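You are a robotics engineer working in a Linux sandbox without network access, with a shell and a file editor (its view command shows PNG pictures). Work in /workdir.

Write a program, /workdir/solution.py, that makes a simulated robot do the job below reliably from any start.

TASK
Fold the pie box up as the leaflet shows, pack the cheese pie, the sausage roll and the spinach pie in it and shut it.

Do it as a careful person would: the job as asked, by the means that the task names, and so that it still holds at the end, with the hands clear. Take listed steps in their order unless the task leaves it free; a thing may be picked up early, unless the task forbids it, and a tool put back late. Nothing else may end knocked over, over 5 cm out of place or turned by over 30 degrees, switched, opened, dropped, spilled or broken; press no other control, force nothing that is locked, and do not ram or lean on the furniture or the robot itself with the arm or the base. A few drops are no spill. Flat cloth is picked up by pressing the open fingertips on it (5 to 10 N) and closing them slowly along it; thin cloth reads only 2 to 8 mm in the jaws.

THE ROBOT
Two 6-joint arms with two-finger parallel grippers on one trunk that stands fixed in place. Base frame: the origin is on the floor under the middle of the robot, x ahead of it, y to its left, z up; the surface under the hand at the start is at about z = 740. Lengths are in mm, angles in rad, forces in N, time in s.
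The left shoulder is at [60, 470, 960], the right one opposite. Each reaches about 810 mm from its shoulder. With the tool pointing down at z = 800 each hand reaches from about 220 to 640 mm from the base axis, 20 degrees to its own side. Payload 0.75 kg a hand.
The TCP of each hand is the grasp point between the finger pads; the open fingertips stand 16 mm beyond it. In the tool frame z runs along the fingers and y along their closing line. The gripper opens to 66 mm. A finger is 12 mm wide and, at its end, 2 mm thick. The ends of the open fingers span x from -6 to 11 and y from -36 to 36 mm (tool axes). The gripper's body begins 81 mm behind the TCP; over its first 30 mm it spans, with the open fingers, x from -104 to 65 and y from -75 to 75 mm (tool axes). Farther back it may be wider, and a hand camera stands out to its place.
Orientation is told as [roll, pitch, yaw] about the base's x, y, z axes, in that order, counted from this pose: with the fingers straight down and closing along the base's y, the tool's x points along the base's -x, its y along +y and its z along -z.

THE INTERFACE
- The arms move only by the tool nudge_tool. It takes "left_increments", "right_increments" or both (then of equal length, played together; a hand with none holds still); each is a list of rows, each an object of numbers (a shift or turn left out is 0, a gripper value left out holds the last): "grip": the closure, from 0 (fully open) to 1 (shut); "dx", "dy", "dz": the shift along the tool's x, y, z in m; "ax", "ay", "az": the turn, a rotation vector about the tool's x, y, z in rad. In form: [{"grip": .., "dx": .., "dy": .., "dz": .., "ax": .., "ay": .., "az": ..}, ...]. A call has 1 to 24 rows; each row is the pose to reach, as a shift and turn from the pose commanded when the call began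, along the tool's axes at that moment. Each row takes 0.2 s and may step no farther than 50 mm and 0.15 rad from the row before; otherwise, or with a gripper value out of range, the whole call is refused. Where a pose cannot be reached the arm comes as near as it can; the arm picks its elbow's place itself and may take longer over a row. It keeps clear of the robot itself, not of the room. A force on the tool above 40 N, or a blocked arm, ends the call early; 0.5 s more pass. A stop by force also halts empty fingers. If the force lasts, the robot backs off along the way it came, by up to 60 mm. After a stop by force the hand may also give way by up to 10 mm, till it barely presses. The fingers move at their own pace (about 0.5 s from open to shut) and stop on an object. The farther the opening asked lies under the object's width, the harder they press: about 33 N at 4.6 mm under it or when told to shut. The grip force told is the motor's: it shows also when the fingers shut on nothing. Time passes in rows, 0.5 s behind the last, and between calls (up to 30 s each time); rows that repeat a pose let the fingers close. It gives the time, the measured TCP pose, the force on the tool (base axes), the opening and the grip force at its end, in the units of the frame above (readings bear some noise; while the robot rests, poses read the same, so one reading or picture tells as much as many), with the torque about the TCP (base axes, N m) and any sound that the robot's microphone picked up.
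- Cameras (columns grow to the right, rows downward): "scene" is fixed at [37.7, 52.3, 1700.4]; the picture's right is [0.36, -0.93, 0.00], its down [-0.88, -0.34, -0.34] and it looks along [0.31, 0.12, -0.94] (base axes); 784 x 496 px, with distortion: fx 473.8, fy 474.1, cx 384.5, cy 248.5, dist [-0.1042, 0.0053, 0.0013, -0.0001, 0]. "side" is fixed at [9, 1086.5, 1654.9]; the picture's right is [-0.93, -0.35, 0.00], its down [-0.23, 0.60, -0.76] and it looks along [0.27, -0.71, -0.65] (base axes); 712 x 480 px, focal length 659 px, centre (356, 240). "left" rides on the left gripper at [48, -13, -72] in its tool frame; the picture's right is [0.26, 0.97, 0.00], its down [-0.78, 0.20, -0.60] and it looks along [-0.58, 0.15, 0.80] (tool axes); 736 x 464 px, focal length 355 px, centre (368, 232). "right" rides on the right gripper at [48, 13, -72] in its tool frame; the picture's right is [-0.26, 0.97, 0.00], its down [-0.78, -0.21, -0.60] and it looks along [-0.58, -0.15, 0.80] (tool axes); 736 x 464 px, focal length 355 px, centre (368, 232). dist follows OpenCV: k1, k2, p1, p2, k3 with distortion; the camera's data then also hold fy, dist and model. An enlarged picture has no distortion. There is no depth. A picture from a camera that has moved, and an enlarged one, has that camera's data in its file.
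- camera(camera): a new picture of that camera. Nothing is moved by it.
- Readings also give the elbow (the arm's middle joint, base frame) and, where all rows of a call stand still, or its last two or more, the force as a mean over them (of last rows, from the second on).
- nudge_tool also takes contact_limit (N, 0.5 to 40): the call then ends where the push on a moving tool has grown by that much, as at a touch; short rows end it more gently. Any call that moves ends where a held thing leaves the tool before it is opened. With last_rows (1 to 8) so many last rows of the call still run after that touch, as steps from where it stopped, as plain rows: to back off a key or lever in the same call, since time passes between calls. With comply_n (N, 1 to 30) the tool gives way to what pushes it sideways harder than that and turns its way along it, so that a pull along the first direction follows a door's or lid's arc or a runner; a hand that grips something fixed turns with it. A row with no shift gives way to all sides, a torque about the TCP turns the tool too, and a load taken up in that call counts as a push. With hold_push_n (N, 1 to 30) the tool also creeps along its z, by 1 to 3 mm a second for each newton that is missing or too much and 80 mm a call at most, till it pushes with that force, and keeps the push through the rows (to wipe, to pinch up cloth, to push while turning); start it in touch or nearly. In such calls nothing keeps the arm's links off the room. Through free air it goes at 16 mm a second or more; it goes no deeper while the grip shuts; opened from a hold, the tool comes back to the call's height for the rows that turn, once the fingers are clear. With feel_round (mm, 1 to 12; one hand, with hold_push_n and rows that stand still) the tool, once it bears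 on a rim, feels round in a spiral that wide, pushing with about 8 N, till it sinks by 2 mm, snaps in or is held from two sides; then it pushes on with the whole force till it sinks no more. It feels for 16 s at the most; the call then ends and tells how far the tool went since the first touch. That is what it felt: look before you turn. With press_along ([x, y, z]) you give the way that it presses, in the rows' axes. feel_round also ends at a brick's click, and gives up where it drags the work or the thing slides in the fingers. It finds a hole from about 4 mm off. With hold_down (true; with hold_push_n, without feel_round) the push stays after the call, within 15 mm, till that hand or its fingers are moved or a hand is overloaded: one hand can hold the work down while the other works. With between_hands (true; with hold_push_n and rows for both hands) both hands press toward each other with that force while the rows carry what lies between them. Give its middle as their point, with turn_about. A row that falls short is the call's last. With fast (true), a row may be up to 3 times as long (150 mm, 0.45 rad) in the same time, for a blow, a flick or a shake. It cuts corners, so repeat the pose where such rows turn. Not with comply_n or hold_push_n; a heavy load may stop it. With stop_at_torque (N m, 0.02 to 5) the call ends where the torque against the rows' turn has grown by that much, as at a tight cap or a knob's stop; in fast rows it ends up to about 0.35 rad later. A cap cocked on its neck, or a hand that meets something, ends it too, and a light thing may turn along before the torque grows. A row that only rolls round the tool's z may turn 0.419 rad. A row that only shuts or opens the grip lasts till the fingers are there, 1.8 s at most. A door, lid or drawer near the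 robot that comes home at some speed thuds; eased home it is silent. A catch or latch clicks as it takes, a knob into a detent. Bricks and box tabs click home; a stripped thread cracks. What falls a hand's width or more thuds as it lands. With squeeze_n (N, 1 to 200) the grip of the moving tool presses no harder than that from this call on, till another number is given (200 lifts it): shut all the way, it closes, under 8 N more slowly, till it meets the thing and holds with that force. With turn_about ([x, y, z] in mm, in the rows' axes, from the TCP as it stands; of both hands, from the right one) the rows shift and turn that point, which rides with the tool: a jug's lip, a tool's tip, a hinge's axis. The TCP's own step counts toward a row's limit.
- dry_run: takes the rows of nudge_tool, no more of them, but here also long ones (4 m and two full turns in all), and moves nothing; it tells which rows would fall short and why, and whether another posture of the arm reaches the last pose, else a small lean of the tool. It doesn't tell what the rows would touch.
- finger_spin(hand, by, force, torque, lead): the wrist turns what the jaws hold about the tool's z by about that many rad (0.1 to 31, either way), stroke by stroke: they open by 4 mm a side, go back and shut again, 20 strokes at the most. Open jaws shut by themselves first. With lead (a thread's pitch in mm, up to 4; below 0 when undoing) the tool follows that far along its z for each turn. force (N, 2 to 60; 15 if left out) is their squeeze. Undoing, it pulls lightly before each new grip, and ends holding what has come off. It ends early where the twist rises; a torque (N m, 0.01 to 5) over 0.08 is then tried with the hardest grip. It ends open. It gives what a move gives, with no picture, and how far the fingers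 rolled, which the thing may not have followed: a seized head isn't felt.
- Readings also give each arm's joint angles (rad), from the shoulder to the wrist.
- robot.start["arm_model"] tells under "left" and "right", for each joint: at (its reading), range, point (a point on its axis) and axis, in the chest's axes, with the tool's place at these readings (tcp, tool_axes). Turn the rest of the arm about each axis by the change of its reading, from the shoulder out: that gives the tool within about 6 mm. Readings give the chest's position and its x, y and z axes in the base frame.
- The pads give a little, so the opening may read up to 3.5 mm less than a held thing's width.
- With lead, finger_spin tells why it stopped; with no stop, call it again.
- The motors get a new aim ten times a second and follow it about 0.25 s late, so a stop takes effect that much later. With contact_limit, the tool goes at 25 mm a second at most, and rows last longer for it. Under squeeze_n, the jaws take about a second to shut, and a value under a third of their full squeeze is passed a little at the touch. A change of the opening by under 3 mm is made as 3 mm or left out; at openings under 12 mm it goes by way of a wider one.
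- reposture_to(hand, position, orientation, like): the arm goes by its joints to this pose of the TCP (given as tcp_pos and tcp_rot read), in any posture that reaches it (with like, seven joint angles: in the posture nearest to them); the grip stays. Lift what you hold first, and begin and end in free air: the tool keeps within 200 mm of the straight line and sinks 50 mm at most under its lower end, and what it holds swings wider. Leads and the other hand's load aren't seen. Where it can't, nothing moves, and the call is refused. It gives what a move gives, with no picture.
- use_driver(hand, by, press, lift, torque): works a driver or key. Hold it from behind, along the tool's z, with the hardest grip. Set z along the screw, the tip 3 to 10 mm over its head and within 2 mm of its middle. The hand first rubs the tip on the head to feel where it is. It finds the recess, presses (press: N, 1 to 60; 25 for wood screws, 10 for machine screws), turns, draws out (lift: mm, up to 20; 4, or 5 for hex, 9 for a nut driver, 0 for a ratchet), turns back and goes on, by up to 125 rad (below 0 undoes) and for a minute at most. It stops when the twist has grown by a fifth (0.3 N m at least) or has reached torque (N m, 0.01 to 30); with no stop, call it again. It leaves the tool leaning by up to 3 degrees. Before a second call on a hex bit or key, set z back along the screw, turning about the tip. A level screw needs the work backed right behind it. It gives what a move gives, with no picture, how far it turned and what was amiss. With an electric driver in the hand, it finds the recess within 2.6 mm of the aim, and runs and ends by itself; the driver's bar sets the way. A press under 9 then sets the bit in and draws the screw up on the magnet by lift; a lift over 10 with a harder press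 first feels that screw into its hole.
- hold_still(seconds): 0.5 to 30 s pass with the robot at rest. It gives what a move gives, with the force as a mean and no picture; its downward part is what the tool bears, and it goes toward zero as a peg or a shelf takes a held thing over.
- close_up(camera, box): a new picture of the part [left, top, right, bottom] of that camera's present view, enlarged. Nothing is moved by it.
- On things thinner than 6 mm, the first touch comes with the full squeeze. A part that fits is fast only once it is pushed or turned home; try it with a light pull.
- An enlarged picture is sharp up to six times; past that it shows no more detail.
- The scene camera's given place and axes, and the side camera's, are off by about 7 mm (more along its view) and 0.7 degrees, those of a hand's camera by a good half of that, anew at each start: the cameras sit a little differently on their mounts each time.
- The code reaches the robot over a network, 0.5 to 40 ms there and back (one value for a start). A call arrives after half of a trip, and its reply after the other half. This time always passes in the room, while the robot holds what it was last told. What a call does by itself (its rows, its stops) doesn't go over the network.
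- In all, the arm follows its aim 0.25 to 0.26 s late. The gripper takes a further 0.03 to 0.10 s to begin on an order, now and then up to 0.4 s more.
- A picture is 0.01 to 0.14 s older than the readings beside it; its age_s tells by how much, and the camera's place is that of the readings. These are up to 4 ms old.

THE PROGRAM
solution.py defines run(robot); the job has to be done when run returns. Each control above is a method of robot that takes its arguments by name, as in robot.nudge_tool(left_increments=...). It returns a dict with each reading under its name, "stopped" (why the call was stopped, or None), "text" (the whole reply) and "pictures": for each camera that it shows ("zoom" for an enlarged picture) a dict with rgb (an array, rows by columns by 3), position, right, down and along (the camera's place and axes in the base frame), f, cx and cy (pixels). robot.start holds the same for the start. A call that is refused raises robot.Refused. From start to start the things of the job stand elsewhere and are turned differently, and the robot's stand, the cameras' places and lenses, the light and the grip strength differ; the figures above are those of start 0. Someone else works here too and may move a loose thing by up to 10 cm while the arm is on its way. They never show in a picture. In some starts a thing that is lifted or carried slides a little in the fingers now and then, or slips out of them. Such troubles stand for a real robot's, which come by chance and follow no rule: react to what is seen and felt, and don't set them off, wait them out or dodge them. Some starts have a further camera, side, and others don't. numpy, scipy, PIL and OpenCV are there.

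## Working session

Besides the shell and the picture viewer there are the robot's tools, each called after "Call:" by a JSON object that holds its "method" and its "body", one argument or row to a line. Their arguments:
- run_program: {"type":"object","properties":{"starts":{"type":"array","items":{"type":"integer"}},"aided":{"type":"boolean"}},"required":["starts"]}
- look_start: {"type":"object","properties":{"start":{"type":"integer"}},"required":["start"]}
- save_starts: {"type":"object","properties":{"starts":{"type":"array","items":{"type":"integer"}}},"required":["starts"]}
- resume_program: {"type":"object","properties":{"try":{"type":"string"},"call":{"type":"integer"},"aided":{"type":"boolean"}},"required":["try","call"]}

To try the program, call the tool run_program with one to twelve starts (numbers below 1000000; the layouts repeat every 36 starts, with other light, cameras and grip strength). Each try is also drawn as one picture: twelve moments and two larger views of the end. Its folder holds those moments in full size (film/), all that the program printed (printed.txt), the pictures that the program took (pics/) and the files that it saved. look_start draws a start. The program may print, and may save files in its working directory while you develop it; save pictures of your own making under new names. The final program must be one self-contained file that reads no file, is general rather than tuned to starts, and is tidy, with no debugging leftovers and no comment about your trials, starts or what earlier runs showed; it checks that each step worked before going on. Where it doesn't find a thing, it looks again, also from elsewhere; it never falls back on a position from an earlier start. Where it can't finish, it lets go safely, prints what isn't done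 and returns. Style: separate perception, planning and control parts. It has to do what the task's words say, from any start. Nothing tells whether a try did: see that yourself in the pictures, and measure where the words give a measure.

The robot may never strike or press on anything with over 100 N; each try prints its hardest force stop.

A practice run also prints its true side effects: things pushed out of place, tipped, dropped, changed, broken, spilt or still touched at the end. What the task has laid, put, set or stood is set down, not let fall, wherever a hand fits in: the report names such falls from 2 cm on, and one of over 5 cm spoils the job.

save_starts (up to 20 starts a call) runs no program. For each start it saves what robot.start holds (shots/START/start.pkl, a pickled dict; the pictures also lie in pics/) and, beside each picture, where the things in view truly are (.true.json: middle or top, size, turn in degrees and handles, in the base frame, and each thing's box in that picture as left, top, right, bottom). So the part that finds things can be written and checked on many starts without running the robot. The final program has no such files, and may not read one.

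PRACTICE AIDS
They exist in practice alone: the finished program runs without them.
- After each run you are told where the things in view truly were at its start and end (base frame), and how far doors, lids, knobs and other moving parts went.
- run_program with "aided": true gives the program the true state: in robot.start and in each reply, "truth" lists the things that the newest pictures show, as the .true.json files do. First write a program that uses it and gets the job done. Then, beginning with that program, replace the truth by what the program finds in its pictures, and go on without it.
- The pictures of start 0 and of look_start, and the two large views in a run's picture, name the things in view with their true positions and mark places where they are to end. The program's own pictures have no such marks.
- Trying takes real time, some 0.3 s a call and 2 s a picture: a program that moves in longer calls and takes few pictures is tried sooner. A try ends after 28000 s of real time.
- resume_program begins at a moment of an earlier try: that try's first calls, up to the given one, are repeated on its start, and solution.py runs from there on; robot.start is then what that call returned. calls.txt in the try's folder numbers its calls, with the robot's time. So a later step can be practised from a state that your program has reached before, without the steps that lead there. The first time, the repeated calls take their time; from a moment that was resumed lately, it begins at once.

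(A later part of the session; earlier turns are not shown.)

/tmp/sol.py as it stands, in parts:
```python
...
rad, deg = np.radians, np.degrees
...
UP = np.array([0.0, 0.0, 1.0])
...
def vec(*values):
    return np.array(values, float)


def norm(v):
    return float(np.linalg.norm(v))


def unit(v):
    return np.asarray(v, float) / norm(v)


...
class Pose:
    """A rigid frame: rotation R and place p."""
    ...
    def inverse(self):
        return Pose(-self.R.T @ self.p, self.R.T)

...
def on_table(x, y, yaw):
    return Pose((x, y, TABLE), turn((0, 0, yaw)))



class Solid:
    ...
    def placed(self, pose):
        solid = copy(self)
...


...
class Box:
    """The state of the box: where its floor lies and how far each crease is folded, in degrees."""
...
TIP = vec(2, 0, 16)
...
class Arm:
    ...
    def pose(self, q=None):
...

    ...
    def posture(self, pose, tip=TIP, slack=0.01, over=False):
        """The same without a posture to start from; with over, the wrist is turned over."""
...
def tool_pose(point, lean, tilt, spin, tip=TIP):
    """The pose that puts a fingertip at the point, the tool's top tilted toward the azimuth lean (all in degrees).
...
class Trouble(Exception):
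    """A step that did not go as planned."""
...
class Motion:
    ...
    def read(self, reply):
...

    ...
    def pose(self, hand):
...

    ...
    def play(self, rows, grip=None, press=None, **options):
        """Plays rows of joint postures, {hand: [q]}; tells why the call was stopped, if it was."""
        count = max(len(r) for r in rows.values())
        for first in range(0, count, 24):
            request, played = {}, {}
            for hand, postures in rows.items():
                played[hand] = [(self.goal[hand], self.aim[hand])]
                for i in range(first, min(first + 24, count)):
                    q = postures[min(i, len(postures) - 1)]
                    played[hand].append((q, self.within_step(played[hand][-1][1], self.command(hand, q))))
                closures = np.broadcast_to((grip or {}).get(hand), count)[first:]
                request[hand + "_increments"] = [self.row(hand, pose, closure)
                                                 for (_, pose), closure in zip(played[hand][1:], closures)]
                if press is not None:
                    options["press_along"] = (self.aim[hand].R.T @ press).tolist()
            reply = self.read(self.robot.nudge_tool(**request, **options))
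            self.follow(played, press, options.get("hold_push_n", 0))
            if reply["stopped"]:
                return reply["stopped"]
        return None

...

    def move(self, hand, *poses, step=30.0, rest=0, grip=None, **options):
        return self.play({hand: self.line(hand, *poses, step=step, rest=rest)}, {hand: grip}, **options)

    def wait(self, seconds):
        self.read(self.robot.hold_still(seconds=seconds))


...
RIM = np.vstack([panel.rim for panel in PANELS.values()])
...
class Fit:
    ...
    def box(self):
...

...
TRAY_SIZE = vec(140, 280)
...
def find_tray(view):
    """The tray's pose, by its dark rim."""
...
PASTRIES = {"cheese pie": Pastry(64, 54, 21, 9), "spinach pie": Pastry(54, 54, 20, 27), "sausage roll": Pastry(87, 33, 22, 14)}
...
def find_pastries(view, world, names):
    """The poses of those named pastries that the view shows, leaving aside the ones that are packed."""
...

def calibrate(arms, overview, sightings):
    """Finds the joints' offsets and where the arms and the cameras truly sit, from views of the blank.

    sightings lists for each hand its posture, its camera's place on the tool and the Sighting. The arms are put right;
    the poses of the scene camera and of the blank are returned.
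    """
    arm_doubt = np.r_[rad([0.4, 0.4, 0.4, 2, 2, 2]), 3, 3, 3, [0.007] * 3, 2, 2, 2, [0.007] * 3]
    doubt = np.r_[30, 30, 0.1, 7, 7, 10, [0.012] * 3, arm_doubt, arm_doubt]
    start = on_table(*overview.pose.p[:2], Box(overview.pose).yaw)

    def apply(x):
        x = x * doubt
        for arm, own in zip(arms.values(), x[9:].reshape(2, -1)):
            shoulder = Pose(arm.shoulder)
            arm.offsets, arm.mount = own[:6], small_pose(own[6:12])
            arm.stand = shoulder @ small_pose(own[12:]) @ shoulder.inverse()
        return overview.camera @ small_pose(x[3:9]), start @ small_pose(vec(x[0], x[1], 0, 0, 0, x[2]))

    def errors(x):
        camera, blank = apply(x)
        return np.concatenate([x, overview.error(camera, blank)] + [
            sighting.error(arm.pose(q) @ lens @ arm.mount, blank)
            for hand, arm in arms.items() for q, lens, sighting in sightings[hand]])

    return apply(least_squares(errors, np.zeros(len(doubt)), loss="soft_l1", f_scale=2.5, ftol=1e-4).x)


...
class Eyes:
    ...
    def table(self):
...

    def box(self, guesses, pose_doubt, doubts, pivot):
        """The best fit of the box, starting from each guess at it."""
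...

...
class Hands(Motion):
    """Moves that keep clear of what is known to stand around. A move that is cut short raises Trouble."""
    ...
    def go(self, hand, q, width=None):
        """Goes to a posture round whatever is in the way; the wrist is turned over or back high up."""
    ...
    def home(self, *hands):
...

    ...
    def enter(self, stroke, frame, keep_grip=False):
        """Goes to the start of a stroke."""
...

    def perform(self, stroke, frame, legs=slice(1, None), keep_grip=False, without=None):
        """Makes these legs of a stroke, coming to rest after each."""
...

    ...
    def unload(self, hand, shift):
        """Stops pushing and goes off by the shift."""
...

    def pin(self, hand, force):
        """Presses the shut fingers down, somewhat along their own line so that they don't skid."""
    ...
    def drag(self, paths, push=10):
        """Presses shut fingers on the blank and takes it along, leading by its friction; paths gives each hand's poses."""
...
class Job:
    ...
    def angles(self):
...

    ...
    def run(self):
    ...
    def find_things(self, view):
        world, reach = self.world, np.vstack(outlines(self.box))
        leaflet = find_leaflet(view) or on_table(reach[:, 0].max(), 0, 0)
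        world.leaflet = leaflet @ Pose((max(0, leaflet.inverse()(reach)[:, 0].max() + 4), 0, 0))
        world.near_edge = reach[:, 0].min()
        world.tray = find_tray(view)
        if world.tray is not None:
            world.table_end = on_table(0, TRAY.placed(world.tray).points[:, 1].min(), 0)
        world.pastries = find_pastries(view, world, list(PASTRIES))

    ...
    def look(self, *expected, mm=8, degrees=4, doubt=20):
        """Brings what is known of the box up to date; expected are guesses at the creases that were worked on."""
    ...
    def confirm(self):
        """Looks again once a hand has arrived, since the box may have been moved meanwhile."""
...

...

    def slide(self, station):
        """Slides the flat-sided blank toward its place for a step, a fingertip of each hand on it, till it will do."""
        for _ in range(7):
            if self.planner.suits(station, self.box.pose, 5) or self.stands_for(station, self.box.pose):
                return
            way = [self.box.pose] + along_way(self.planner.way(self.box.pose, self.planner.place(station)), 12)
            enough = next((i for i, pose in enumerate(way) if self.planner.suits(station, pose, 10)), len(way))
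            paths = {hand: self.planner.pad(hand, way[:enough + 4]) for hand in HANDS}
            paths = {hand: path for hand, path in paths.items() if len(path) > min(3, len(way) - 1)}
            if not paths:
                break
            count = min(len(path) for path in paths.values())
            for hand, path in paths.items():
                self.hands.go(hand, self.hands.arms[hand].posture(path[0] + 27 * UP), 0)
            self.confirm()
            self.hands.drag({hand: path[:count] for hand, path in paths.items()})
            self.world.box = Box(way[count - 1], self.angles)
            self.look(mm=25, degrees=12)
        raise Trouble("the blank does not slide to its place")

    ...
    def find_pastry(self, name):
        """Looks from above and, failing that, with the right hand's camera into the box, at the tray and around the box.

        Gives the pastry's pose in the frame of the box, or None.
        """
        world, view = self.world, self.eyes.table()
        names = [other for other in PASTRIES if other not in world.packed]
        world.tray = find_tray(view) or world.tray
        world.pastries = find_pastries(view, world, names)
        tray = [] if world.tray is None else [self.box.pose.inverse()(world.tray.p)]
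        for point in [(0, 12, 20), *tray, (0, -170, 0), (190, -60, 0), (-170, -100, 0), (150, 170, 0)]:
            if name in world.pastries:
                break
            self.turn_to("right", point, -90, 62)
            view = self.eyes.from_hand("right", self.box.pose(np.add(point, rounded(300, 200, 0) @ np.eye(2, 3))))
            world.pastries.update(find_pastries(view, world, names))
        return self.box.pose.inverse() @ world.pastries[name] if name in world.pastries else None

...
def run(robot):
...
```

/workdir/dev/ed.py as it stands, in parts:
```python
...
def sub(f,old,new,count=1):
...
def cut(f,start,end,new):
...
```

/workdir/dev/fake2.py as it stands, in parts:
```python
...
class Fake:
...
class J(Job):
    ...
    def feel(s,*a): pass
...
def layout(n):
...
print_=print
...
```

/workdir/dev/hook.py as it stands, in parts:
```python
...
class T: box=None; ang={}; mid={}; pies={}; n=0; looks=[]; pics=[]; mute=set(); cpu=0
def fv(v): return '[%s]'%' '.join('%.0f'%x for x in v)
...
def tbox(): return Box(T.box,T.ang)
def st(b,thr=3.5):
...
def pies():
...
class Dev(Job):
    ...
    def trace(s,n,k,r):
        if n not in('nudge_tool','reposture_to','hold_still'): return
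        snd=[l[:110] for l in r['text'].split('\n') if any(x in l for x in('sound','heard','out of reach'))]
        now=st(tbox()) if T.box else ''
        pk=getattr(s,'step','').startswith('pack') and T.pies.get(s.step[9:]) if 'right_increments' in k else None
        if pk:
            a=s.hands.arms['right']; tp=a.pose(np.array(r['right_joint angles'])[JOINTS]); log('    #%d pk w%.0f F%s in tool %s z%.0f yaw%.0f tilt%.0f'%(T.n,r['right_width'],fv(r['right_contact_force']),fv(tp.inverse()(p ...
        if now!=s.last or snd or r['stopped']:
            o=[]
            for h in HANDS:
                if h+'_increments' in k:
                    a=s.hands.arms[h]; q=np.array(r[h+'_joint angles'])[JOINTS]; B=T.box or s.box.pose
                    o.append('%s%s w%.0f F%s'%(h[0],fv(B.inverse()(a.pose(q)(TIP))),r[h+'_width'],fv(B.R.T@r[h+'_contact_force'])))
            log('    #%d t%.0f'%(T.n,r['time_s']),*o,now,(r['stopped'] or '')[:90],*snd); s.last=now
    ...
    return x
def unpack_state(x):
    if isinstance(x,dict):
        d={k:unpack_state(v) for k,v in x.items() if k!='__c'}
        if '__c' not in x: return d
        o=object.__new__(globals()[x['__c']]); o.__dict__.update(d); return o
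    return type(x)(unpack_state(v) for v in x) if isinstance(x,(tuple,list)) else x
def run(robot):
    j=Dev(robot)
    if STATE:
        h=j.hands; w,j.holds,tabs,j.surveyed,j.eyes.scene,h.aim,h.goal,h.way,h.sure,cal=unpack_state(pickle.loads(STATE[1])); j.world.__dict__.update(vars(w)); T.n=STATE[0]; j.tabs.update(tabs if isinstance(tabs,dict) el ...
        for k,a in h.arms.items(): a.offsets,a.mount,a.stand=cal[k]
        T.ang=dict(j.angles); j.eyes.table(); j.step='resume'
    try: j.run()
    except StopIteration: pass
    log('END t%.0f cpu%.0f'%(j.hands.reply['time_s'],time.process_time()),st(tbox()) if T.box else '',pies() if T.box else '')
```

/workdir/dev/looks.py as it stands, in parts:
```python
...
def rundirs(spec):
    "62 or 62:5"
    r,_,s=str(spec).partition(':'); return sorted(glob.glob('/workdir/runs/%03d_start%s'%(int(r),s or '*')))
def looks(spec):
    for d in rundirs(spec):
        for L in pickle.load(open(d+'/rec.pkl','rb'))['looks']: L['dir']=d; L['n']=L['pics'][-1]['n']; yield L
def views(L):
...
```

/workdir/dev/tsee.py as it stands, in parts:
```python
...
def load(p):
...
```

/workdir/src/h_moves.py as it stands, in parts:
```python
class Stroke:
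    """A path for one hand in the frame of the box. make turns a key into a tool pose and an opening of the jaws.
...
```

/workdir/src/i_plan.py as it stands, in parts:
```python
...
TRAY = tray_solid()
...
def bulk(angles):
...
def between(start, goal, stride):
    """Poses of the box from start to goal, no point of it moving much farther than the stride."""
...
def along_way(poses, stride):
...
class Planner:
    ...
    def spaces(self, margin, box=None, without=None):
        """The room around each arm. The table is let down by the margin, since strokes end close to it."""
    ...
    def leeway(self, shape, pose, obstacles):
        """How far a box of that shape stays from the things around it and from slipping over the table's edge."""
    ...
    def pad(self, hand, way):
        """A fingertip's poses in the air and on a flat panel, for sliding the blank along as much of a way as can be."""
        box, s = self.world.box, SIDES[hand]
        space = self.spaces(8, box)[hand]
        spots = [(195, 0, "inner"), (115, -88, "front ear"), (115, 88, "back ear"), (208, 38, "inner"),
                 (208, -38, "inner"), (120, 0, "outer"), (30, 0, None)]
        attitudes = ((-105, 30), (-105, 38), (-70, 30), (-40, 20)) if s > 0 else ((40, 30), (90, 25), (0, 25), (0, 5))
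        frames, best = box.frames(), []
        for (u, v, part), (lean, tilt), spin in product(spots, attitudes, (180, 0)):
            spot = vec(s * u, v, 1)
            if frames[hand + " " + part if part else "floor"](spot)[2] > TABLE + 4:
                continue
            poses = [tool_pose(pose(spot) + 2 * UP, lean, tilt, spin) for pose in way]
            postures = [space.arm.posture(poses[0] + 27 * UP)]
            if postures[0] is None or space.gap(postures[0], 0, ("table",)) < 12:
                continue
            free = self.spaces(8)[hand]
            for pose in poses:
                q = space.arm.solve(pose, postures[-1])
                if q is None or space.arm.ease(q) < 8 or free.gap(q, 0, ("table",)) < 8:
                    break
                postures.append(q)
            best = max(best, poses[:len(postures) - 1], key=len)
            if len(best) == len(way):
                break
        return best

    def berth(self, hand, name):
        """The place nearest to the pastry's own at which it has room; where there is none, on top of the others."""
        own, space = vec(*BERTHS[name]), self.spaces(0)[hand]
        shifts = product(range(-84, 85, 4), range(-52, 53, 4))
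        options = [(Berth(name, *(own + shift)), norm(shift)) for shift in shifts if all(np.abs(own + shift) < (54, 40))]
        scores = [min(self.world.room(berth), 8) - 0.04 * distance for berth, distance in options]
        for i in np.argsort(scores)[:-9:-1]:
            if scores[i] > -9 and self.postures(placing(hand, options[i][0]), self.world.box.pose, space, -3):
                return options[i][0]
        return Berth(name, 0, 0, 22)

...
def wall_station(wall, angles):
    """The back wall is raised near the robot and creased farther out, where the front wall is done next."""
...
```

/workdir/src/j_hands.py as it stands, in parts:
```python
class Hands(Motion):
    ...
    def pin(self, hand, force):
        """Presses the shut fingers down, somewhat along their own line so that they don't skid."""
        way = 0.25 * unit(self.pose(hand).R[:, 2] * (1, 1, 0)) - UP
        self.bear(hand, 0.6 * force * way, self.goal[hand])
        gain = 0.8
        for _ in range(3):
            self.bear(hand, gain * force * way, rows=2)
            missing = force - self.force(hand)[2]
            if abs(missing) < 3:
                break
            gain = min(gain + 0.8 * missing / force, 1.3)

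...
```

```bash
cd /workdir; cat dev/fake2.py; cat dev/ed.py
```

```text
# kinematic stand-in, beliefs taken as true: python3 dev/fake2.py 0 1 2 ...
import sys,os,pickle,json,glob,time,subprocess
subprocess.run(['/workdir/mk','final','out=/tmp/sol.py']); exec(open('/tmp/sol.py').read())
np.set_printoptions(precision=1,suppress=True)
class Fake:
    class Refused(Exception): pass
    def __init__(s,st):
        s.st=st; s.A={h:Arm(h,st) for h in HANDS}; s.q={h:s.A[h].home.copy() for h in HANDS}; s.w={h:66 for h in HANDS}; s.t=0; s.F={h:np.zeros(3) for h in HANDS}; s.obj=0
        [setattr(a,'comfort',lambda q,a=a:a.limits.T) for a in s.A.values()]; s.cmd={h:s.A[h].nominal(s.q[h]-s.A[h].lag(s.q[h],0)) for h in HANDS}; s.start={**st,**s.rep()}; s.start['pictures']=st['pictures']
    def rep(s,text=''):
        r={'time_s':s.t,'stopped':None,'text':text+' click'*(s.w['left']<1 and s.w['right']<1)}
        for h in HANDS: r.update({h+'_joint angles':np.insert(s.q[h],2,0).tolist(),h+'_tcp_pos':s.A[h].nominal(s.q[h]).p,h+'_width':s.w[h],h+'_contact_force':s.F[h],h+'_finger_force':0})
        return r
    def to(s,h,P):
        q=s.A[h].solve(P,s.q[h],slack=.02)
        if q is None: return h+' hand out of reach'
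        q=q+s.A[h].lag(q,0); s.cmd[h]=P
        A=s.A[h]; tip=min((vec(2,y*s.w[h]/2,16) for y in(-1,1)),key=lambda t:A.nominal(q)(t)[2]); p=A.nominal(q)(tip); s.F[h]=np.zeros(3)
        if p[2]<TABLE+1:
            an=A.nominal(s.q[h])(tip); an[2]=TABLE+1; C=np.stack([A.nominal(A.loaded(q,e,tip))(tip)-p for e in np.eye(3)],1)
            for _ in range(60):
                F=np.linalg.solve(C,an-p)
                if norm(F[:2])<=1.3*F[2]: break
                an[:2]-=0.7*unit(F[:2])
            q=A.loaded(q,F,tip); s.F[h]=F
        s.q[h]=q; return ''
    def nudge_tool(s,hold_push_n=None,**k):
        t=''
        for h in HANDS:
            c=s.cmd[h]
            for r in k.get(h+'_increments',[]):
                t+=s.to(h,c@Pose([1000*r[x] for x in('dx','dy','dz')],turn([r[x] for x in('ax','ay','az')]))); s.w[h]=66*(1-r['grip']) if 'grip' in r else s.w[h]
            if hold_push_n and h+'_increments' in k:
                P=s.A[h].nominal(s.q[h]); z=min(P((2,y*s.w[h]/2,16))[2] for y in(-1,1))
                if z<TABLE+22: s.to(h,s.cmd[h]+vec(0,0,TABLE+2-z))
        s.t+=0.5+0.2*len(k.get('left_increments') or k['right_increments']); return s.rep(t)
    def reposture_to(s,hand,position,orientation,like=None): s.t+=.7; s.q[hand]=np.array(like)[JOINTS]; return s.rep(s.to(hand,Pose(position,Rotation.from_euler('xyz',orientation).as_matrix()@FINGERS_DOWN)))
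    def hold_still(s,seconds): s.t+=seconds; return s.rep()
import traceback
class J(Job):
    TRIES=2
    def survey(s):
        w=s.world; w.box,w.tray,w.leaflet,pies=s.lay; w.pastries=dict(pies); reach=np.vstack(outlines(s.box)); w.near_edge=reach[:,0].min()
        w.leaflet=w.leaflet@Pose((max(0,w.leaflet.inverse()(reach)[:,0].max()+4),0,0)); s.surveyed=True; s.o=[]; w.table_end=on_table(0,TRAY.placed(w.tray).points[:,1].min(),0)
        for h in HANDS:
            n=len(list(s.planner.viewpoints(h)))
            if n<5: s.o.append('views %s %d'%(h,n))
    def perceive(s,g,*a): box=g[0]; return box.but({'back':79}) if box.angles['back']==84 else box
    def find_pastry(s,n): return s.box.pose.inverse()@s.world.pastries[n]
    def spot(s,h,poses): return poses
    def feel(s,*a): pass
    def turn_to(s,hand,point,azimuth,elevation):
        if s.planner.viewpoint(hand,s.box.pose(point),deg(s.box.yaw)+azimuth,elevation) is None: s.o.append('no views %s'%(point,))
        super().turn_to(hand,point,azimuth,elevation)
    def attempt(s,name,step,creases):
        t=time.time()
        def g():
            try: step()
            except Exception as e: s.o.append('\n   !! %s: %s %s\n  '%(name,e,'<'.join(f.name for f in traceback.extract_tb(e.__traceback__)[:0:-1]))); raise
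        b=s.box; super().attempt(name,g,creases)
        if b is None or not close_to(b.pose,s.box.pose,3,1): f=s.holds.get('left') or s.holds.get('right'); p=f.flat if f else s.box.pose; s.o.append('%s(%d,%d,%d)'%(''.join(w[0] for w in name.split() if w!='the'),*p.p[:2],round(deg(Box(p).yaw))))
        if time.time()-t>6: s.o.append('[%.0fs]'%(time.time()-t))
def synth(n):
    r=np.random.default_rng(n); U=r.uniform
    while True:
        b=Box(on_table(U(295,402),U(230,325) if n%2 else U(15,230),rad(U(-130,-55)))); x,y=b.pose.p[:2]
        t=on_table(U(350,515),y-U(330,440),U(-3.14,3.14)); l=on_table(x+U(280,345),y+U(-70,70),rad(U(-3,3)))
        g=Solids({'t':TRAY.placed(t)}).gaps(Solids({k:v.placed(b.pose) for k,v in bulk({}).items()})).min()
        if g>0 and TRAY.placed(t).points[:,0].min()>x-150 and TRAY.placed(t).points[:,0].max()<l.p[0]-10: break
    return b,t,l,{k:t@Pose((0,d,0)) for k,d in (('cheese pie',-88),('sausage roll',0),('spinach pie',88))}
def layout(n):
    if n>=100: return synth(n)
    t=json.load(open(glob.glob('/workdir/shots/%d/pics/*scene.true.json'%n)[0])); t=t if isinstance(t,list) else t.get('things',t); o={x['name']:x for x in t}
    P=lambda k:on_table(*o[k]['centre'][:2],rad(o[k]['yaw'])); tr=json.load(open('/workdir/dev/trays.json'))[n]; lf=json.load(open('/workdir/dev/leaflets.json'))[n]
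    return Box(P('pie box')),on_table(*tr[:2],rad(tr[2])),on_table(*lf[:2],rad(lf[2])),{k:P(k) for k in PASTRIES}
print_=print
if __name__=='__main__':
  for n in map(int,sys.argv[1:]):
    print=lambda *a:None
    j=J(Fake(pickle.load(open('/workdir/shots/%d/start.pkl'%(n%20),'rb')))); j.lay=layout(n); t=time.time(); j.run()
    if os.environ.get('R'):
        for a in ({'lid':0,'tuck':64,'left wing':80},{'lid':48,'tuck':64},{'lid':75,'tuck':98}): j.world.box=Box(j.box.pose+vec(-20,0,0),{**j.angles,**a}); j.run()
    print_(n,'y%.0f ty%.0f'%(j.lay[0].pose.p[1],TRAY.placed(j.lay[1]).points[:,1].max()),*(j.o if os.environ.get('V') else [x for x in j.o if '!!' in x or '[' in x or 'views' in x]),'t%.0f cpu%.0f'%(j.hands.reply['time_s'],time.time()-t),flush=True)
# tiny editor: from ed import *; sub(file, old, new)
import glob
def path(f): return glob.glob('/workdir/src/%s*.py'%f)[0] if '/' not in f else f
def sub(f,old,new,count=1):
    p=path(f); s=open(p).read(); assert s.count(old)>=1,('missing',f,old[:60]); assert count!=1 or s.count(old)==1,('many',f,old[:60]); open(p,'w').write(s.replace(old,new))
def cut(f,start,end,new):
    "replace from start up to (not including) end"
    p=path(f); s=open(p).read(); assert s.count(start)==1,('start',f,start,s.count(start)); i=s.index(start); j=s.index(end,i+1) if end else len(s); open(p,'w').write(s[:i]+new+s[j:])
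```

```bash
cd /workdir; cat > dev/drags.py <<'E'
# offline: which attitudes do the drags use?
import sys
src=open('/workdir/dev/fake2.py').read().split("if __name__")[0]; exec(src)
def att(p):
    z=p.R[:,2]; return '(%d,%d down%s)'%(deg(np.arctan2(-z[1],-z[0])),deg(np.arccos(-z[2])),np.round(p.R.T@-UP,1))
od=Hands.drag
def d(s,paths,*a,**k):
    b=s.world.box.pose
    print_('   drag',len(list(paths.values())[0]),*['%s %s %s'%(h[0],np.round(b.inverse()(p[0](TIP))[:2]),att(p[0])) for h,p in paths.items()]); return od(s,paths,*a,**k)
Hands.drag=d
class Stop(Exception): pass
def stop(s,*a): raise Stop
J.fold_ear=stop
for n in map(int,sys.argv[1:]):
    print=lambda *a:None
    print_(n)
    j=J(Fake(pickle.load(open('/workdir/shots/%d/start.pkl'%(n%20),'rb')))); j.lay=layout(n); t=time.time()
    try: j.run()
    except Stop: pass
    print_('  ',*j.o[:-1],'cpu%.0f'%(time.time()-t))
E
OMP_NUM_THREADS=1 python3 dev/drags.py 3 9 12 17 5 6
```

```text
3
   drag 11 l [-195.    0.] (40,29 down[ 0.  -0.5  0.9]) r [115. -88.] (-70,29 down[ 0.  -0.5  0.9])
   views right 4 ft(343,175,-70) rbw(427,243,-104) cpu4
9
   drag 14 l [-195.    0.] (40,29 down[ 0.  -0.5  0.9]) r [208. -38.] (-105,29 down[ 0.  -0.5  0.9])
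   drag 4 l [-195.    0.] (40,29 down[ 0.  -0.5  0.9]) r [195.   0.] (-105,29 down[ 0.  -0.5  0.9])
   views right 4 ft(384,315,-69) rbw(403,231,-108) cpu6
12
   drag 9 l [-195.    0.] (40,29 down[ 0.  -0.5  0.9]) r [195.  -0.] (-40,19 down[ 0.  -0.3  0.9])
   ft(372,92,-66) rbw(427,195,-104) cpu4
17
   drag 12 l [-195.    0.] (40,29 down[ 0.  -0.5  0.9]) r [195.   0.] (-40,19 down[ 0.  -0.3  0.9])
   views right 4 ft(318,54,-116) rbw(427,195,-104) cpu4
5
   drag 14 l [-195.   -0.] (0,25 down[ 0.  -0.4  0.9]) r [195.   0.] (-70,29 down[ 0.  -0.5  0.9])
   views right 4 ft(319,163,-57) rbw(427,195,-104) cpu4
6
   drag 15 l [-195.    0.] (40,29 down[ 0.  -0.5  0.9]) r [195.   0.] (-105,29 down[ 0.  -0.5  0.9])
   ft(361,111,-65) rbw(427,195,-104) cpu4
```

```bash
cd /workdir; cat > dev/state.py <<'E'
# offline job from a recorded state: j=job_at('73:3',32)
import sys
exec(open('/workdir/dev/fake2.py').read().split("if __name__")[0])
_h=open('/workdir/dev/hook.py').read(); exec(_h[_h.index('def unpack_state'):_h.index('def run(robot)')])
def job_at(spec,n):
    r,s=spec.split(':'); d='/workdir/runs/%03d_start%s'%(int(r),s); S=pickle.load(open(d+'/rec.pkl','rb'))['states']
    j=J(Fake(pickle.load(open('/workdir/shots/%d/start.pkl'%(int(s)%36%20),'rb')))); h=j.hands
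    w,j.holds,tabs,j.surveyed,j.eyes.scene,_,_,_,_,cal=unpack_state(pickle.loads(S[n])); j.world.__dict__.update(vars(w)); j.tabs.update(tabs); j.o=[]
    for k,a in h.arms.items(): a.offsets,a.mount,a.stand=cal[k]
    return j
E
cat > /tmp/t.py <<'E'
exec(open('/workdir/dev/state.py').read())
def att(p):
    z=p.R[:,2]; return '(%d,%d down%s)'%(deg(np.arctan2(-z[1],-z[0])),deg(np.arccos(-z[2])),np.round(p.R.T@-UP,1))
od=Hands.drag
def d(s,paths,*a,**k):
    b=s.world.box.pose
    print_('   drag',len(list(paths.values())[0]),*['%s %s %s'%(h[0],np.round(b.inverse()(p[0](TIP))[:2]),att(p[0])) for h,p in paths.items()]); return od(s,paths,*a,**k)
Hands.drag=d
for sp,n in (('73:3',32),('73:3',51),('73:9',None),('73:17',32),('70:12',36)):
    if n is None: n=min(pickle.load(open('/workdir/runs/073_start9/rec.pkl','rb'))['states'])
    j=job_at(sp,n); print_(sp,n); j.slide(wall_station('back',j.angles))
E
OMP_NUM_THREADS=1 python3 /tmp/t.py
```

```text
73:3 32
   drag 12 l [-195.   -0.] (40,29 down[ 0.  -0.5  0.9]) r [115.  88.] (-105,38 down[0.  0.6 0.8])
73:3 51
   drag 10 l [-195.    0.] (40,29 down[ 0.  -0.5  0.9]) r [115.  88.] (-105,38 down[ 0.  -0.6  0.8])
73:9 32
   drag 8 l [-195.    0.] (40,29 down[ 0.  -0.5  0.9]) r [208. -38.] (-105,29 down[0.  0.5 0.9])
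   drag 9 l [-195.   -0.] (40,29 down[ 0.  -0.5  0.9]) r [208.  38.] (-105,29 down[ 0.  -0.5  0.9])
73:17 32
   drag 12 l [-195.    0.] (40,29 down[ 0.  -0.5  0.9]) r [195.  -0.] (-40,19 down[ 0.  -0.3  0.9])
70:12 36
   drag 9 l [-195.    0.] (40,29 down[ 0.  -0.5  0.9]) r [115. -88.] (-70,29 down[ 0.  -0.5  0.9])
```

```bash
cd /workdir
python3 - <<'E'
import sys; sys.path.insert(0,'dev')
from ed import *
sub('e_','''                if press is not None:
                    options["press_along"] = (self.aim[hand].R.T @ press).tolist()
''','''            if press is not None:
                options["press_along"] = unit(sum(press @ self.aim[hand].R for hand in rows)).tolist()
''')
cut('e_','    def move(self','    def wait(','')
sub('i_','''        """A fingertip's poses in the air and on a flat panel, for sliding the blank along as much of a way as can be."""''',
'''        """A fingertip's poses on a flat panel, for sliding the blank along as much of a way as can be.

        Both hands are rolled alike, since they are told one direction to press in.
        """''')
sub('i_','for (u, v, part), (lean, tilt), spin in product(spots, attitudes, (180, 0)):','for (u, v, part), (lean, tilt) in product(spots, attitudes):')
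sub('i_','lean, tilt, spin) for pose in way]','lean, tilt, 180) for pose in way]')
sub('i_','''    def berth(self, hand, name):''','''    def way_out(self):
        """The short, straight way on which the blank comes out from under the tray; None if the tray isn't on it."""
        box, tray = self.world.box, self.world.tray
        shape, obstacles = bulk(box.angles), self.obstacles()
        if tray is None or box.angles["back"] > 10 or (np.abs(tray.inverse()(box.pose(RIM))[:, :2]) > TRAY_SIZE / 2).any(1).all():
            return None
        shifts = [vec(x, y, 0) for x, y in product(range(-60, 61, 10), range(0, 91, 10))]
        shift = max(shifts, key=lambda shift: min(self.leeway(shape, box.pose + shift, obstacles), 18) - 0.1 * norm(shift))
        return [box.pose] + between(box.pose, box.pose + shift, 8)

    def tray_hold(self, hand):
        """The stroke that sets the shut fingers in a corner of the tray, as far from the blank as can be."""
        tray, space = self.world.tray, self.spaces(0)[hand]
        spots = [tray((x, y, 0)) for x, y in product((-48, 48), (-114, -44, 44, 114))]
        for spot in sorted(spots, key=lambda spot: -norm(spot - self.world.box.pose.p)):
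            for spin in range(0, 360, 45):
                stroke = Stroke(hand, lambda z: (tool_pose(spot + z * UP, 0, 0, spin), 0), [45, 6], stride=12)
                postures = self.postures(stroke, Pose(), space, 4, ("table", "tray"))
                if postures and abs(postures[-1][5]) < 2:
                    return stroke
        raise Trouble("the tray cannot be held")

    def berth(self, hand, name):''')
sub('k_','''    def slide(self, station):''','''    def free_blank(self, way):
        """The right hand holds the tray still while the left hand draws the blank out from under it."""
        hands, stroke = self.hands, self.planner.tray_hold("right")
        path = self.planner.pad("left", way)
        if len(path) < 2:
            raise Trouble("the blank cannot be drawn from under the tray")
        hands.go("left", hands.arms["left"].posture(path[0] + 27 * UP), 0)
        hands.enter(stroke, Pose())
        self.confirm()
        hands.perform(stroke, Pose())
        hands.pin("right", 9)
        hands.drag({"left": path}, 16)
        hands.unload("right", 50 * UP)
        hands.home("right")
        self.world.box = Box(way[len(path) - 1], self.angles)
        self.look(mm=25, degrees=12)
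        self.find_food(self.eyes.table())

    def slide(self, station):''')
sub('k_','''                return
            way = [self.box.pose] + along_way(''','''                return
            way = self.planner.way_out()
            if way:
                self.free_blank(way)
                continue
            way = [self.box.pose] + along_way(''')
cut('k_','        world.tray = find_tray(view)\n        if world.tray is not None','    def calibrate','''        self.find_food(view)
        if world.tray is not None:
            world.table_end = on_table(0, TRAY.placed(world.tray).points[:, 1].min(), 0)

    def find_food(self, view):
        """Finds the tray and the pastries that are still to be packed."""
        world = self.world
        world.tray = find_tray(view) or world.tray
        world.pastries = find_pastries(view, world, [name for name in PASTRIES if name not in world.packed])

''')
cut('k_','        world, view = self.world, self.eyes.table()\n        names =','        tray = [] if','''        world, names = self.world, [other for other in PASTRIES if other not in self.world.packed]
        self.find_food(self.eyes.table())
''')
sub('/workdir/dev/fake2.py','    def feel(s,*a): pass','    def feel(s,*a): pass\n    def find_food(s,v): pass')
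sub('/workdir/dev/fake2.py','if g>0 and TRAY','if (g>0 or n%3==0 and (np.abs(t.inverse()(b.pose(RIM))[:,:2])-TRAY_SIZE/2).max(1).min()>-45) and TRAY')
sub('/workdir/dev/fake2.py',"import traceback\n","import traceback\nEyes.table=lambda s:None\n")
E
OMP_NUM_THREADS=1 python3 dev/drags.py 3 9 12 17 19 2 | cut -c1-200
```

```text
3
   drag 8 l [-195.    0.] (40,29 down[ 0.  -0.5  0.9])
   drag 11 l [-195.    0.] (40,29 down[ 0.  -0.5  0.9]) r [195.  -0.] (-105,29 down[ 0.  -0.5  0.9])
   views right 4 ft(343,175,-70) rbw(427,243,-104) cpu4
9
   drag 14 l [-195.    0.] (40,29 down[ 0.  -0.5  0.9]) r [208. -38.] (-105,29 down[ 0.  -0.5  0.9])
   drag 4 l [-195.    0.] (40,29 down[ 0.  -0.5  0.9]) r [195.   0.] (-105,29 down[ 0.  -0.5  0.9])
   views right 4 ft(384,315,-69) rbw(403,231,-108) cpu5
12
   drag 5 l [-195.    0.] (40,29 down[ 0.  -0.5  0.9])
   drag 10 l [-195.    0.] (40,29 down[ 0.  -0.5  0.9]) r [195.   0.] (-105,29 down[ 0.  -0.5  0.9])
   ft(372,92,-66) rbw(427,195,-104) cpu3
17
   drag 5 l [-195.    0.] (40,29 down[ 0.  -0.5  0.9])
   drag 10 l [-195.    0.] (40,29 down[ 0.  -0.5  0.9]) r [115.  88.] (-70,29 down[ 0.  -0.5  0.9])
   views right 4 ft(318,54,-116) rbw(427,195,-104) cpu3
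19
   views right 4 ft(295,202,-95) rbw(403,231,-108) cpu2
2
   drag 9 l [-195.    0.] (40,29 down[ 0.  -0.5  0.9]) r [195.   0.] (-40,19 down[ 0.  -0.3  0.9])
   views right 4 ft(310,160,-111) rbw(427,195,-104) cpu3
```

```bash
cd /workdir; python3 - <<'E'
import sys; sys.path.insert(0,'dev')
from ed import *
sub('j_','way = 0.25 * unit(self.pose(hand).R[:, 2] * (1, 1, 0)) - UP','way = 0.47 * self.pose(hand).R[:, 2] * (1, 1, 0) - UP')
sub('i_','0), [45, 6], stride=12)','0), [45, 3], stride=12)')
sub('/workdir/dev/hook.py',"        now=st(tbox()) if T.box else ''\n","        now=st(tbox()) if T.box else ''\n        if T.box and T.ang.get('back',0)<10 and 'pastry tray' in T.pies: t=T.pies['pastry tray']; now+=' tray%s/%d'%(fv(t['centre']),t['yaw'])\n")
E
./mk stop="raise the front"
```

```text
(no output)
```

Call:
{"method": "run_program", "body": {
  "starts": [3,17,9],
  "aided": true
}}

```text
start 3: the program ran to its end; ended at 236 s after 135 calls; force stops 0; side effects: none; picture: runs/074_start3/film.png
truly, at the start (base frame, mm): pie box middle [343.0, 175.0, 741.0], turned -70.0 degrees; cheese pie middle [356.0, -75.0, 756.0], turned -163.0 degrees; pie box inside top [347.0, 177.0, 742.0], turned -70.0 degrees; sausage roll middle [381.0, -159.0, 756.0], turned -163.0 degrees; spinach pie middle [406.0, -243.0, 754.0], turned -163.0 degrees; pie box back wall middle [429.0, 206.0, 741.0], turned to -0.1 degrees (shut 90.0, open 0.0); pie box left outer wall middle [301.0, 291.0, 741.0], turned to -0.0 degrees (shut 90.0, open 0.0); pie box front wall middle [259.0, 145.0, 741.0], turned to 0.1 degrees (shut 90.0, open 0.0); pie box left back ear middle [388.0, 313.0, 741.0], turned to -0.0 degrees (shut 90.0, open 0.0); pie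 box right outer wall middle [385.0, 60.0, 741.0], turned to 0.0 degrees (shut 90.0, open 0.0); pie box right back ear middle [466.0, 98.0, 741.0], turned to -0.0 degrees (shut 90.0, open 0.0); pie box lid middle [513.0, 237.0, 741.0], turned to 0.0 degrees (shut 90.0, open 0.0); pie box left wall top middle [290.0, 323.0, 741.0], turned to 0.0 degrees (shut 90.0, open 0.0); pie box left front ear middle [221.0, 253.0, 741.0], turned to -0.0 degrees (shut 90.0, open 0.0); pastry tray middle [381.0, -159.0, 745.0], turned -163.0 degrees; pie box right front ear middle [299.0, 38.0, 741.0], turned to -0.0 degrees (shut 90.0, open 0.0)
truly, at the end (base frame, mm): pie box middle [403.0, 259.0, 741.0], turned -116.0 degrees; cheese pie middle [354.0, -75.0, 754.0], turned -163.0 degrees; pie box inside top [407.0, 257.0, 742.0], turned -116.0 degrees; sausage roll middle [380.0, -159.0, 755.0], turned -163.0 degrees; spinach pie middle [405.0, -243.0, 754.0], turned -163.0 degrees; pie box tuck flap middle [463.0, 230.0, 948.0], turned to 0.0 degrees (shut 90.0, open 0.0); dehumidifier fan middle [530.0, -590.0, 910.0], turned to -0.0 degrees (shut 0.0, open 360.0); pie box left lid wing middle [507.0, 327.0, 864.0], turned to 0.0 degrees (shut 90.0, open 0.0); pie box left front ear middle [373.0, 400.0, 742.0], turned to 1.1 degrees (shut 90.0, open 0.0); pie box lid middle [461.0, 231.0, 862.0], turned to 1.1 degrees (shut 90.0, open 0.0); pie box front wall middle [322.0, 298.0, 742.0], turned to 0.9 degrees (shut 90.0, open 0.0); pie box left wall top middle [472.0, 400.0, 741.0], turned to 1.0 degrees (shut 90.0, open 0.0); pie box left outer wall middle [457.0, 369.0, 741.0], turned to 0.3 degrees (shut 90.0, open 0.0); pie box left inner wall middle [487.0, 431.0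, 743.0], turned to 1.0 degrees (shut 90.0, open 0.0); pie box left back ear middle [506.0, 336.0, 771.0], turned to 4.1 degrees (shut 90.0, open 0.0); dehumidifier switch middle [401.0, -770.0, 915.0], turned to -0.0 degrees (shut 0.0, open 56.0)
truly, parts that move: pie box back wall turns from 90 (shut) to 0 (open) degrees: -0.1 at the start, -0.1 to 148.1 on the way, 87 at the end; pie box left outer wall turns from 90 (shut) to 0 (open) degrees: -0 at the start, -0.6 to 3.7 on the way, 0.3 at the end; pie box front wall turns from 90 (shut) to 0 (open) degrees: 0.1 at the start, 0 to 4.1 on the way, 0.9 at the end; pie box left back ear turns from 90 (shut) to 0 (open) degrees: -0 at the start, -30.3 to 66.3 on the way, 4.1 at the end; pie box right outer wall turns from 90 (shut) to 0 (open) degrees: 0 at the start, 0 to 0.7 on the way, 0.6 at the end; pie box right back ear turns from 90 (shut) to 0 (open) degrees: -0 at the start, -21.2 to 0.8 on the way, -8.1 at the end; pie box lid turns from 90 (shut) to 0 (open) degrees: 0 at the start, -0.2 to 1.8 on the way, 1.1 at the end; pie box left wall top turns from 90 (shut) to 0 (open) degrees: 0 at the start, -0.3 to 1.8 on the way, 1 at the end

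start 17: the program ran to its end; ended at 294 s after 188 calls; force stops 0; side effects: none; picture: runs/074_start17/film.png
truly, at the start (base frame, mm): pie box middle [318.0, 54.0, 741.0], turned -116.0 degrees; cheese pie middle [270.0, -235.0, 755.0], turned -105.0 degrees; pie box inside top [322.0, 52.0, 742.0], turned -116.0 degrees; sausage roll middle [355.0, -258.0, 756.0], turned -105.0 degrees; spinach pie middle [440.0, -280.0, 755.0], turned -105.0 degrees; pie box back wall middle [399.0, 13.0, 741.0], turned to 0.0 degrees (shut 90.0, open 0.0); pastry tray middle [355.0, -257.0, 745.0], turned -105.0 degrees; pie box right back ear middle [347.0, -89.0, 741.0], turned to 0.0 degrees (shut 90.0, open 0.0); pie box right outer wall middle [264.0, -57.0, 741.0], turned to 0.1 degrees (shut 90.0, open 0.0); pie box left back ear middle [449.0, 116.0, 741.0], turned to 0.0 degrees (shut 90.0, open 0.0); pie box front wall middle [238.0, 94.0, 741.0], turned to -0.0 degrees (shut 90.0, open 0.0); pie box lid middle [479.0, -27.0, 741.0], turned to 0.0 degrees (shut 90.0, open 0.0); pie box left outer wall middle [373.0, 164.0, 741.0], turned to -0.0 degrees (shut 90.0, open 0.0); pie box right wall top middle [248.0, -87.0, 741.0], turned to -0.1 degrees (shut 90.0, open 0.0); pie box right front ear middle [188.0, -9.0, 741.0], turned to -0.0 degrees (shut 90.0, open 0.0); pie box right lid wing middle [433.0, -123.0, 741.0], turned to 0.0 degrees (shut 90.0, open 0.0)
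truly, at the end (base frame, mm): pie box middle [408.0, 208.0, 741.0], turned -116.0 degrees; cheese pie middle [282.0, -214.0, 754.0], turned -111.0 degrees; pie box inside top [412.0, 206.0, 742.0], turned -116.0 degrees; sausage roll middle [364.0, -246.0, 755.0], turned -111.0 degrees; spinach pie middle [446.0, -277.0, 754.0], turned -111.0 degrees; pie box left lid wing middle [514.0, 275.0, 864.0], turned to 0.0 degrees (shut 90.0, open 0.0); dehumidifier fan middle [480.0, -690.0, 910.0], turned to -0.0 degrees (shut 0.0, open 360.0); pie box left front ear middle [378.0, 350.0, 742.0], turned to 1.1 degrees (shut 90.0, open 0.0); pie box tuck flap middle [470.0, 178.0, 948.0], turned to 0.0 degrees (shut 90.0, open 0.0); pie box left inner wall middle [492.0, 380.0, 742.0], turned to 1.1 degrees (shut 90.0, open 0.0); pie box left wall top middle [477.0, 349.0, 741.0], turned to 1.1 degrees (shut 90.0, open 0.0); pie box left outer wall middle [462.0, 319.0, 741.0], turned to 0.1 degrees (shut 90.0, open 0.0); pie box lid middle [467.0, 179.0, 862.0], turned to 1.1 degrees (shut 90.0, open 0.0); pastry tray middle [363.0, -246.0, 744.0], turned -111.0 degrees; pie box front wall middle [327.0, 247.0, 741.0], turned to 0.7 degrees (shut 90.0, open 0.0); pie box left back ear middle [511.0, 285.0, 771.0], turned to 4.5 degrees (shut 90.0, open 0.0)
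truly, parts that move: pie box back wall turns from 90 (shut) to 0 (open) degrees: 0 at the start, 0 to 147.3 on the way, 86.3 at the end; pie box right back ear turns from 90 (shut) to 0 (open) degrees: 0 at the start, -19.5 to 0.6 on the way, -6.9 at the end; pie box right outer wall turns from 90 (shut) to 0 (open) degrees: 0.1 at the start, 0 to 0.7 on the way, 0.6 at the end; pie box left back ear turns from 90 (shut) to 0 (open) degrees: 0 at the start, -27.2 to 75.2 on the way, 4.5 at the end; pie box front wall turns from 90 (shut) to 0 (open) degrees: -0 at the start, -0 to 1.5 on the way, 0.7 at the end; pie box lid turns from 90 (shut) to 0 (open) degrees: 0 at the start, -0.2 to 1.9 on the way, 1.1 at the end; pie box left outer wall turns from 90 (shut) to 0 (open) degrees: -0 at the start, -0.5 to 3.1 on the way, 0.1 at the end; pie box right wall top turns from 90 (shut) to 0 (open) degrees: -0.1 at the start, -0.3 to -0 on the way, -0.2 at the end

start 9: the program ran to its end; ended at 308 s after 207 calls; force stops 0; side effects: none; picture: runs/074_start9/film.png
truly, at the start (base frame, mm): pie box middle [384.0, 315.0, 741.0], turned -69.0 degrees; cheese pie middle [409.0, -136.0, 754.0], turned -29.0 degrees; pie box inside top [387.0, 316.0, 742.0], turned -69.0 degrees; sausage roll middle [452.0, -59.0, 755.0], turned -29.0 degrees; spinach pie middle [495.0, 18.0, 754.0], turned -29.0 degrees; pie box back wall middle [468.0, 347.0, 741.0], turned to -0.0 degrees (shut 90.0, open 0.0); pie box right back ear middle [507.0, 240.0, 741.0], turned to 0.0 degrees (shut 90.0, open 0.0); pie box right outer wall middle [428.0, 200.0, 741.0], turned to -0.0 degrees (shut 90.0, open 0.0); pie box front wall middle [299.0, 282.0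, 741.0], turned to 0.0 degrees (shut 90.0, open 0.0); pie box right wall top middle [440.0, 168.0, 741.0], turned to 0.0 degrees (shut 90.0, open 0.0); pie box lid middle [552.0, 379.0, 741.0], turned to -0.0 degrees (shut 90.0, open 0.0); pie box left back ear middle [426.0, 453.0, 741.0], turned to 0.0 degrees (shut 90.0, open 0.0); pie box left outer wall middle [340.0, 429.0, 741.0], turned to -0.0 degrees (shut 90.0, open 0.0); pie box right front ear middle [341.0, 176.0, 741.0], turned to -0.0 degrees (shut 90.0, open 0.0); pie box right lid wing middle [591.0, 280.0, 741.0], turned to 0.0 degrees (shut 90.0, open 0.0); pie box right inner wall middle [452.0, 136.0, 741.0], turned to 0.0 degrees (shut 90.0, open 0.0)
truly, at the end (base frame, mm): pie box middle [389.0, 240.0, 741.0], turned -118.0 degrees; cheese pie middle [410.0, -138.0, 754.0], turned -31.0 degrees; pie box inside top [392.0, 238.0, 742.0], turned -118.0 degrees; sausage roll middle [455.0, -62.0, 755.0], turned -30.0 degrees; spinach pie middle [499.0, 14.0, 754.0], turned -30.0 degrees; dehumidifier fan middle [530.0, -490.0, 910.0], turned to -0.0 degrees (shut 0.0, open 360.0); dehumidifier switch middle [402.0, -670.0, 915.0], turned to -0.0 degrees (shut 0.0, open 56.0); pie box left lid wing middle [495.0, 304.0, 864.0], turned to 0.7 degrees (shut 90.0, open 0.0); pie box tuck flap middle [448.0, 208.0, 948.0], turned to -0.0 degrees (shut 90.0, open 0.0); pie box left front ear middle [364.0, 383.0, 742.0], turned to 1.0 degrees (shut 90.0, open 0.0); pie box lid middle [445.0, 210.0, 862.0], turned to 1.0 degrees (shut 90.0, open 0.0); pie box left wall top middle [463.0, 378.0, 741.0], turned to 0.9 degrees (shut 90.0, open 0.0); pie box left inner wall middle [479.0, 408.0, 742.0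], turned to 0.9 degrees (shut 90.0, open 0.0); pie box left outer wall middle [447.0, 348.0, 741.0], turned to 0.0 degrees (shut 90.0, open 0.0); pie box front wall middle [309.0, 282.0, 741.0], turned to 0.6 degrees (shut 90.0, open 0.0); pie box left back ear middle [495.0, 313.0, 771.0], turned to 2.5 degrees (shut 90.0, open 0.0)
truly, parts that move: pie box back wall turns from 90 (shut) to 0 (open) degrees: -0 at the start, -0 to 148.1 on the way, 87 at the end; pie box right back ear turns from 90 (shut) to 0 (open) degrees: 0 at the start, -0.1 to 0.1 on the way, -0 at the end; pie box right outer wall turns from 90 (shut) to 0 (open) degrees: -0 at the start, -0 to -0 on the way, 0 at the end; pie box front wall turns from 90 (shut) to 0 (open) degrees: 0 at the start, 0 to 1 on the way, 0.6 at the end; pie box right wall top turns from 90 (shut) to 0 (open) degrees: 0 at the start, -0.4 to 0 on the way, -0 at the end; pie box lid turns from 90 (shut) to 0 (open) degrees: -0 at the start, -0 to 1.6 on the way, 1 at the end; pie box left back ear turns from 90 (shut) to 0 (open) degrees: 0 at the start, -26.3 to 38.8 on the way, 2.5 at the end; pie box left outer wall turns from 90 (shut) to 0 (open) degrees: -0 at the start, -0 to 2.7 on the way, 0 at the end
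Could not raise the back wall: the blank does not slide to its place
```

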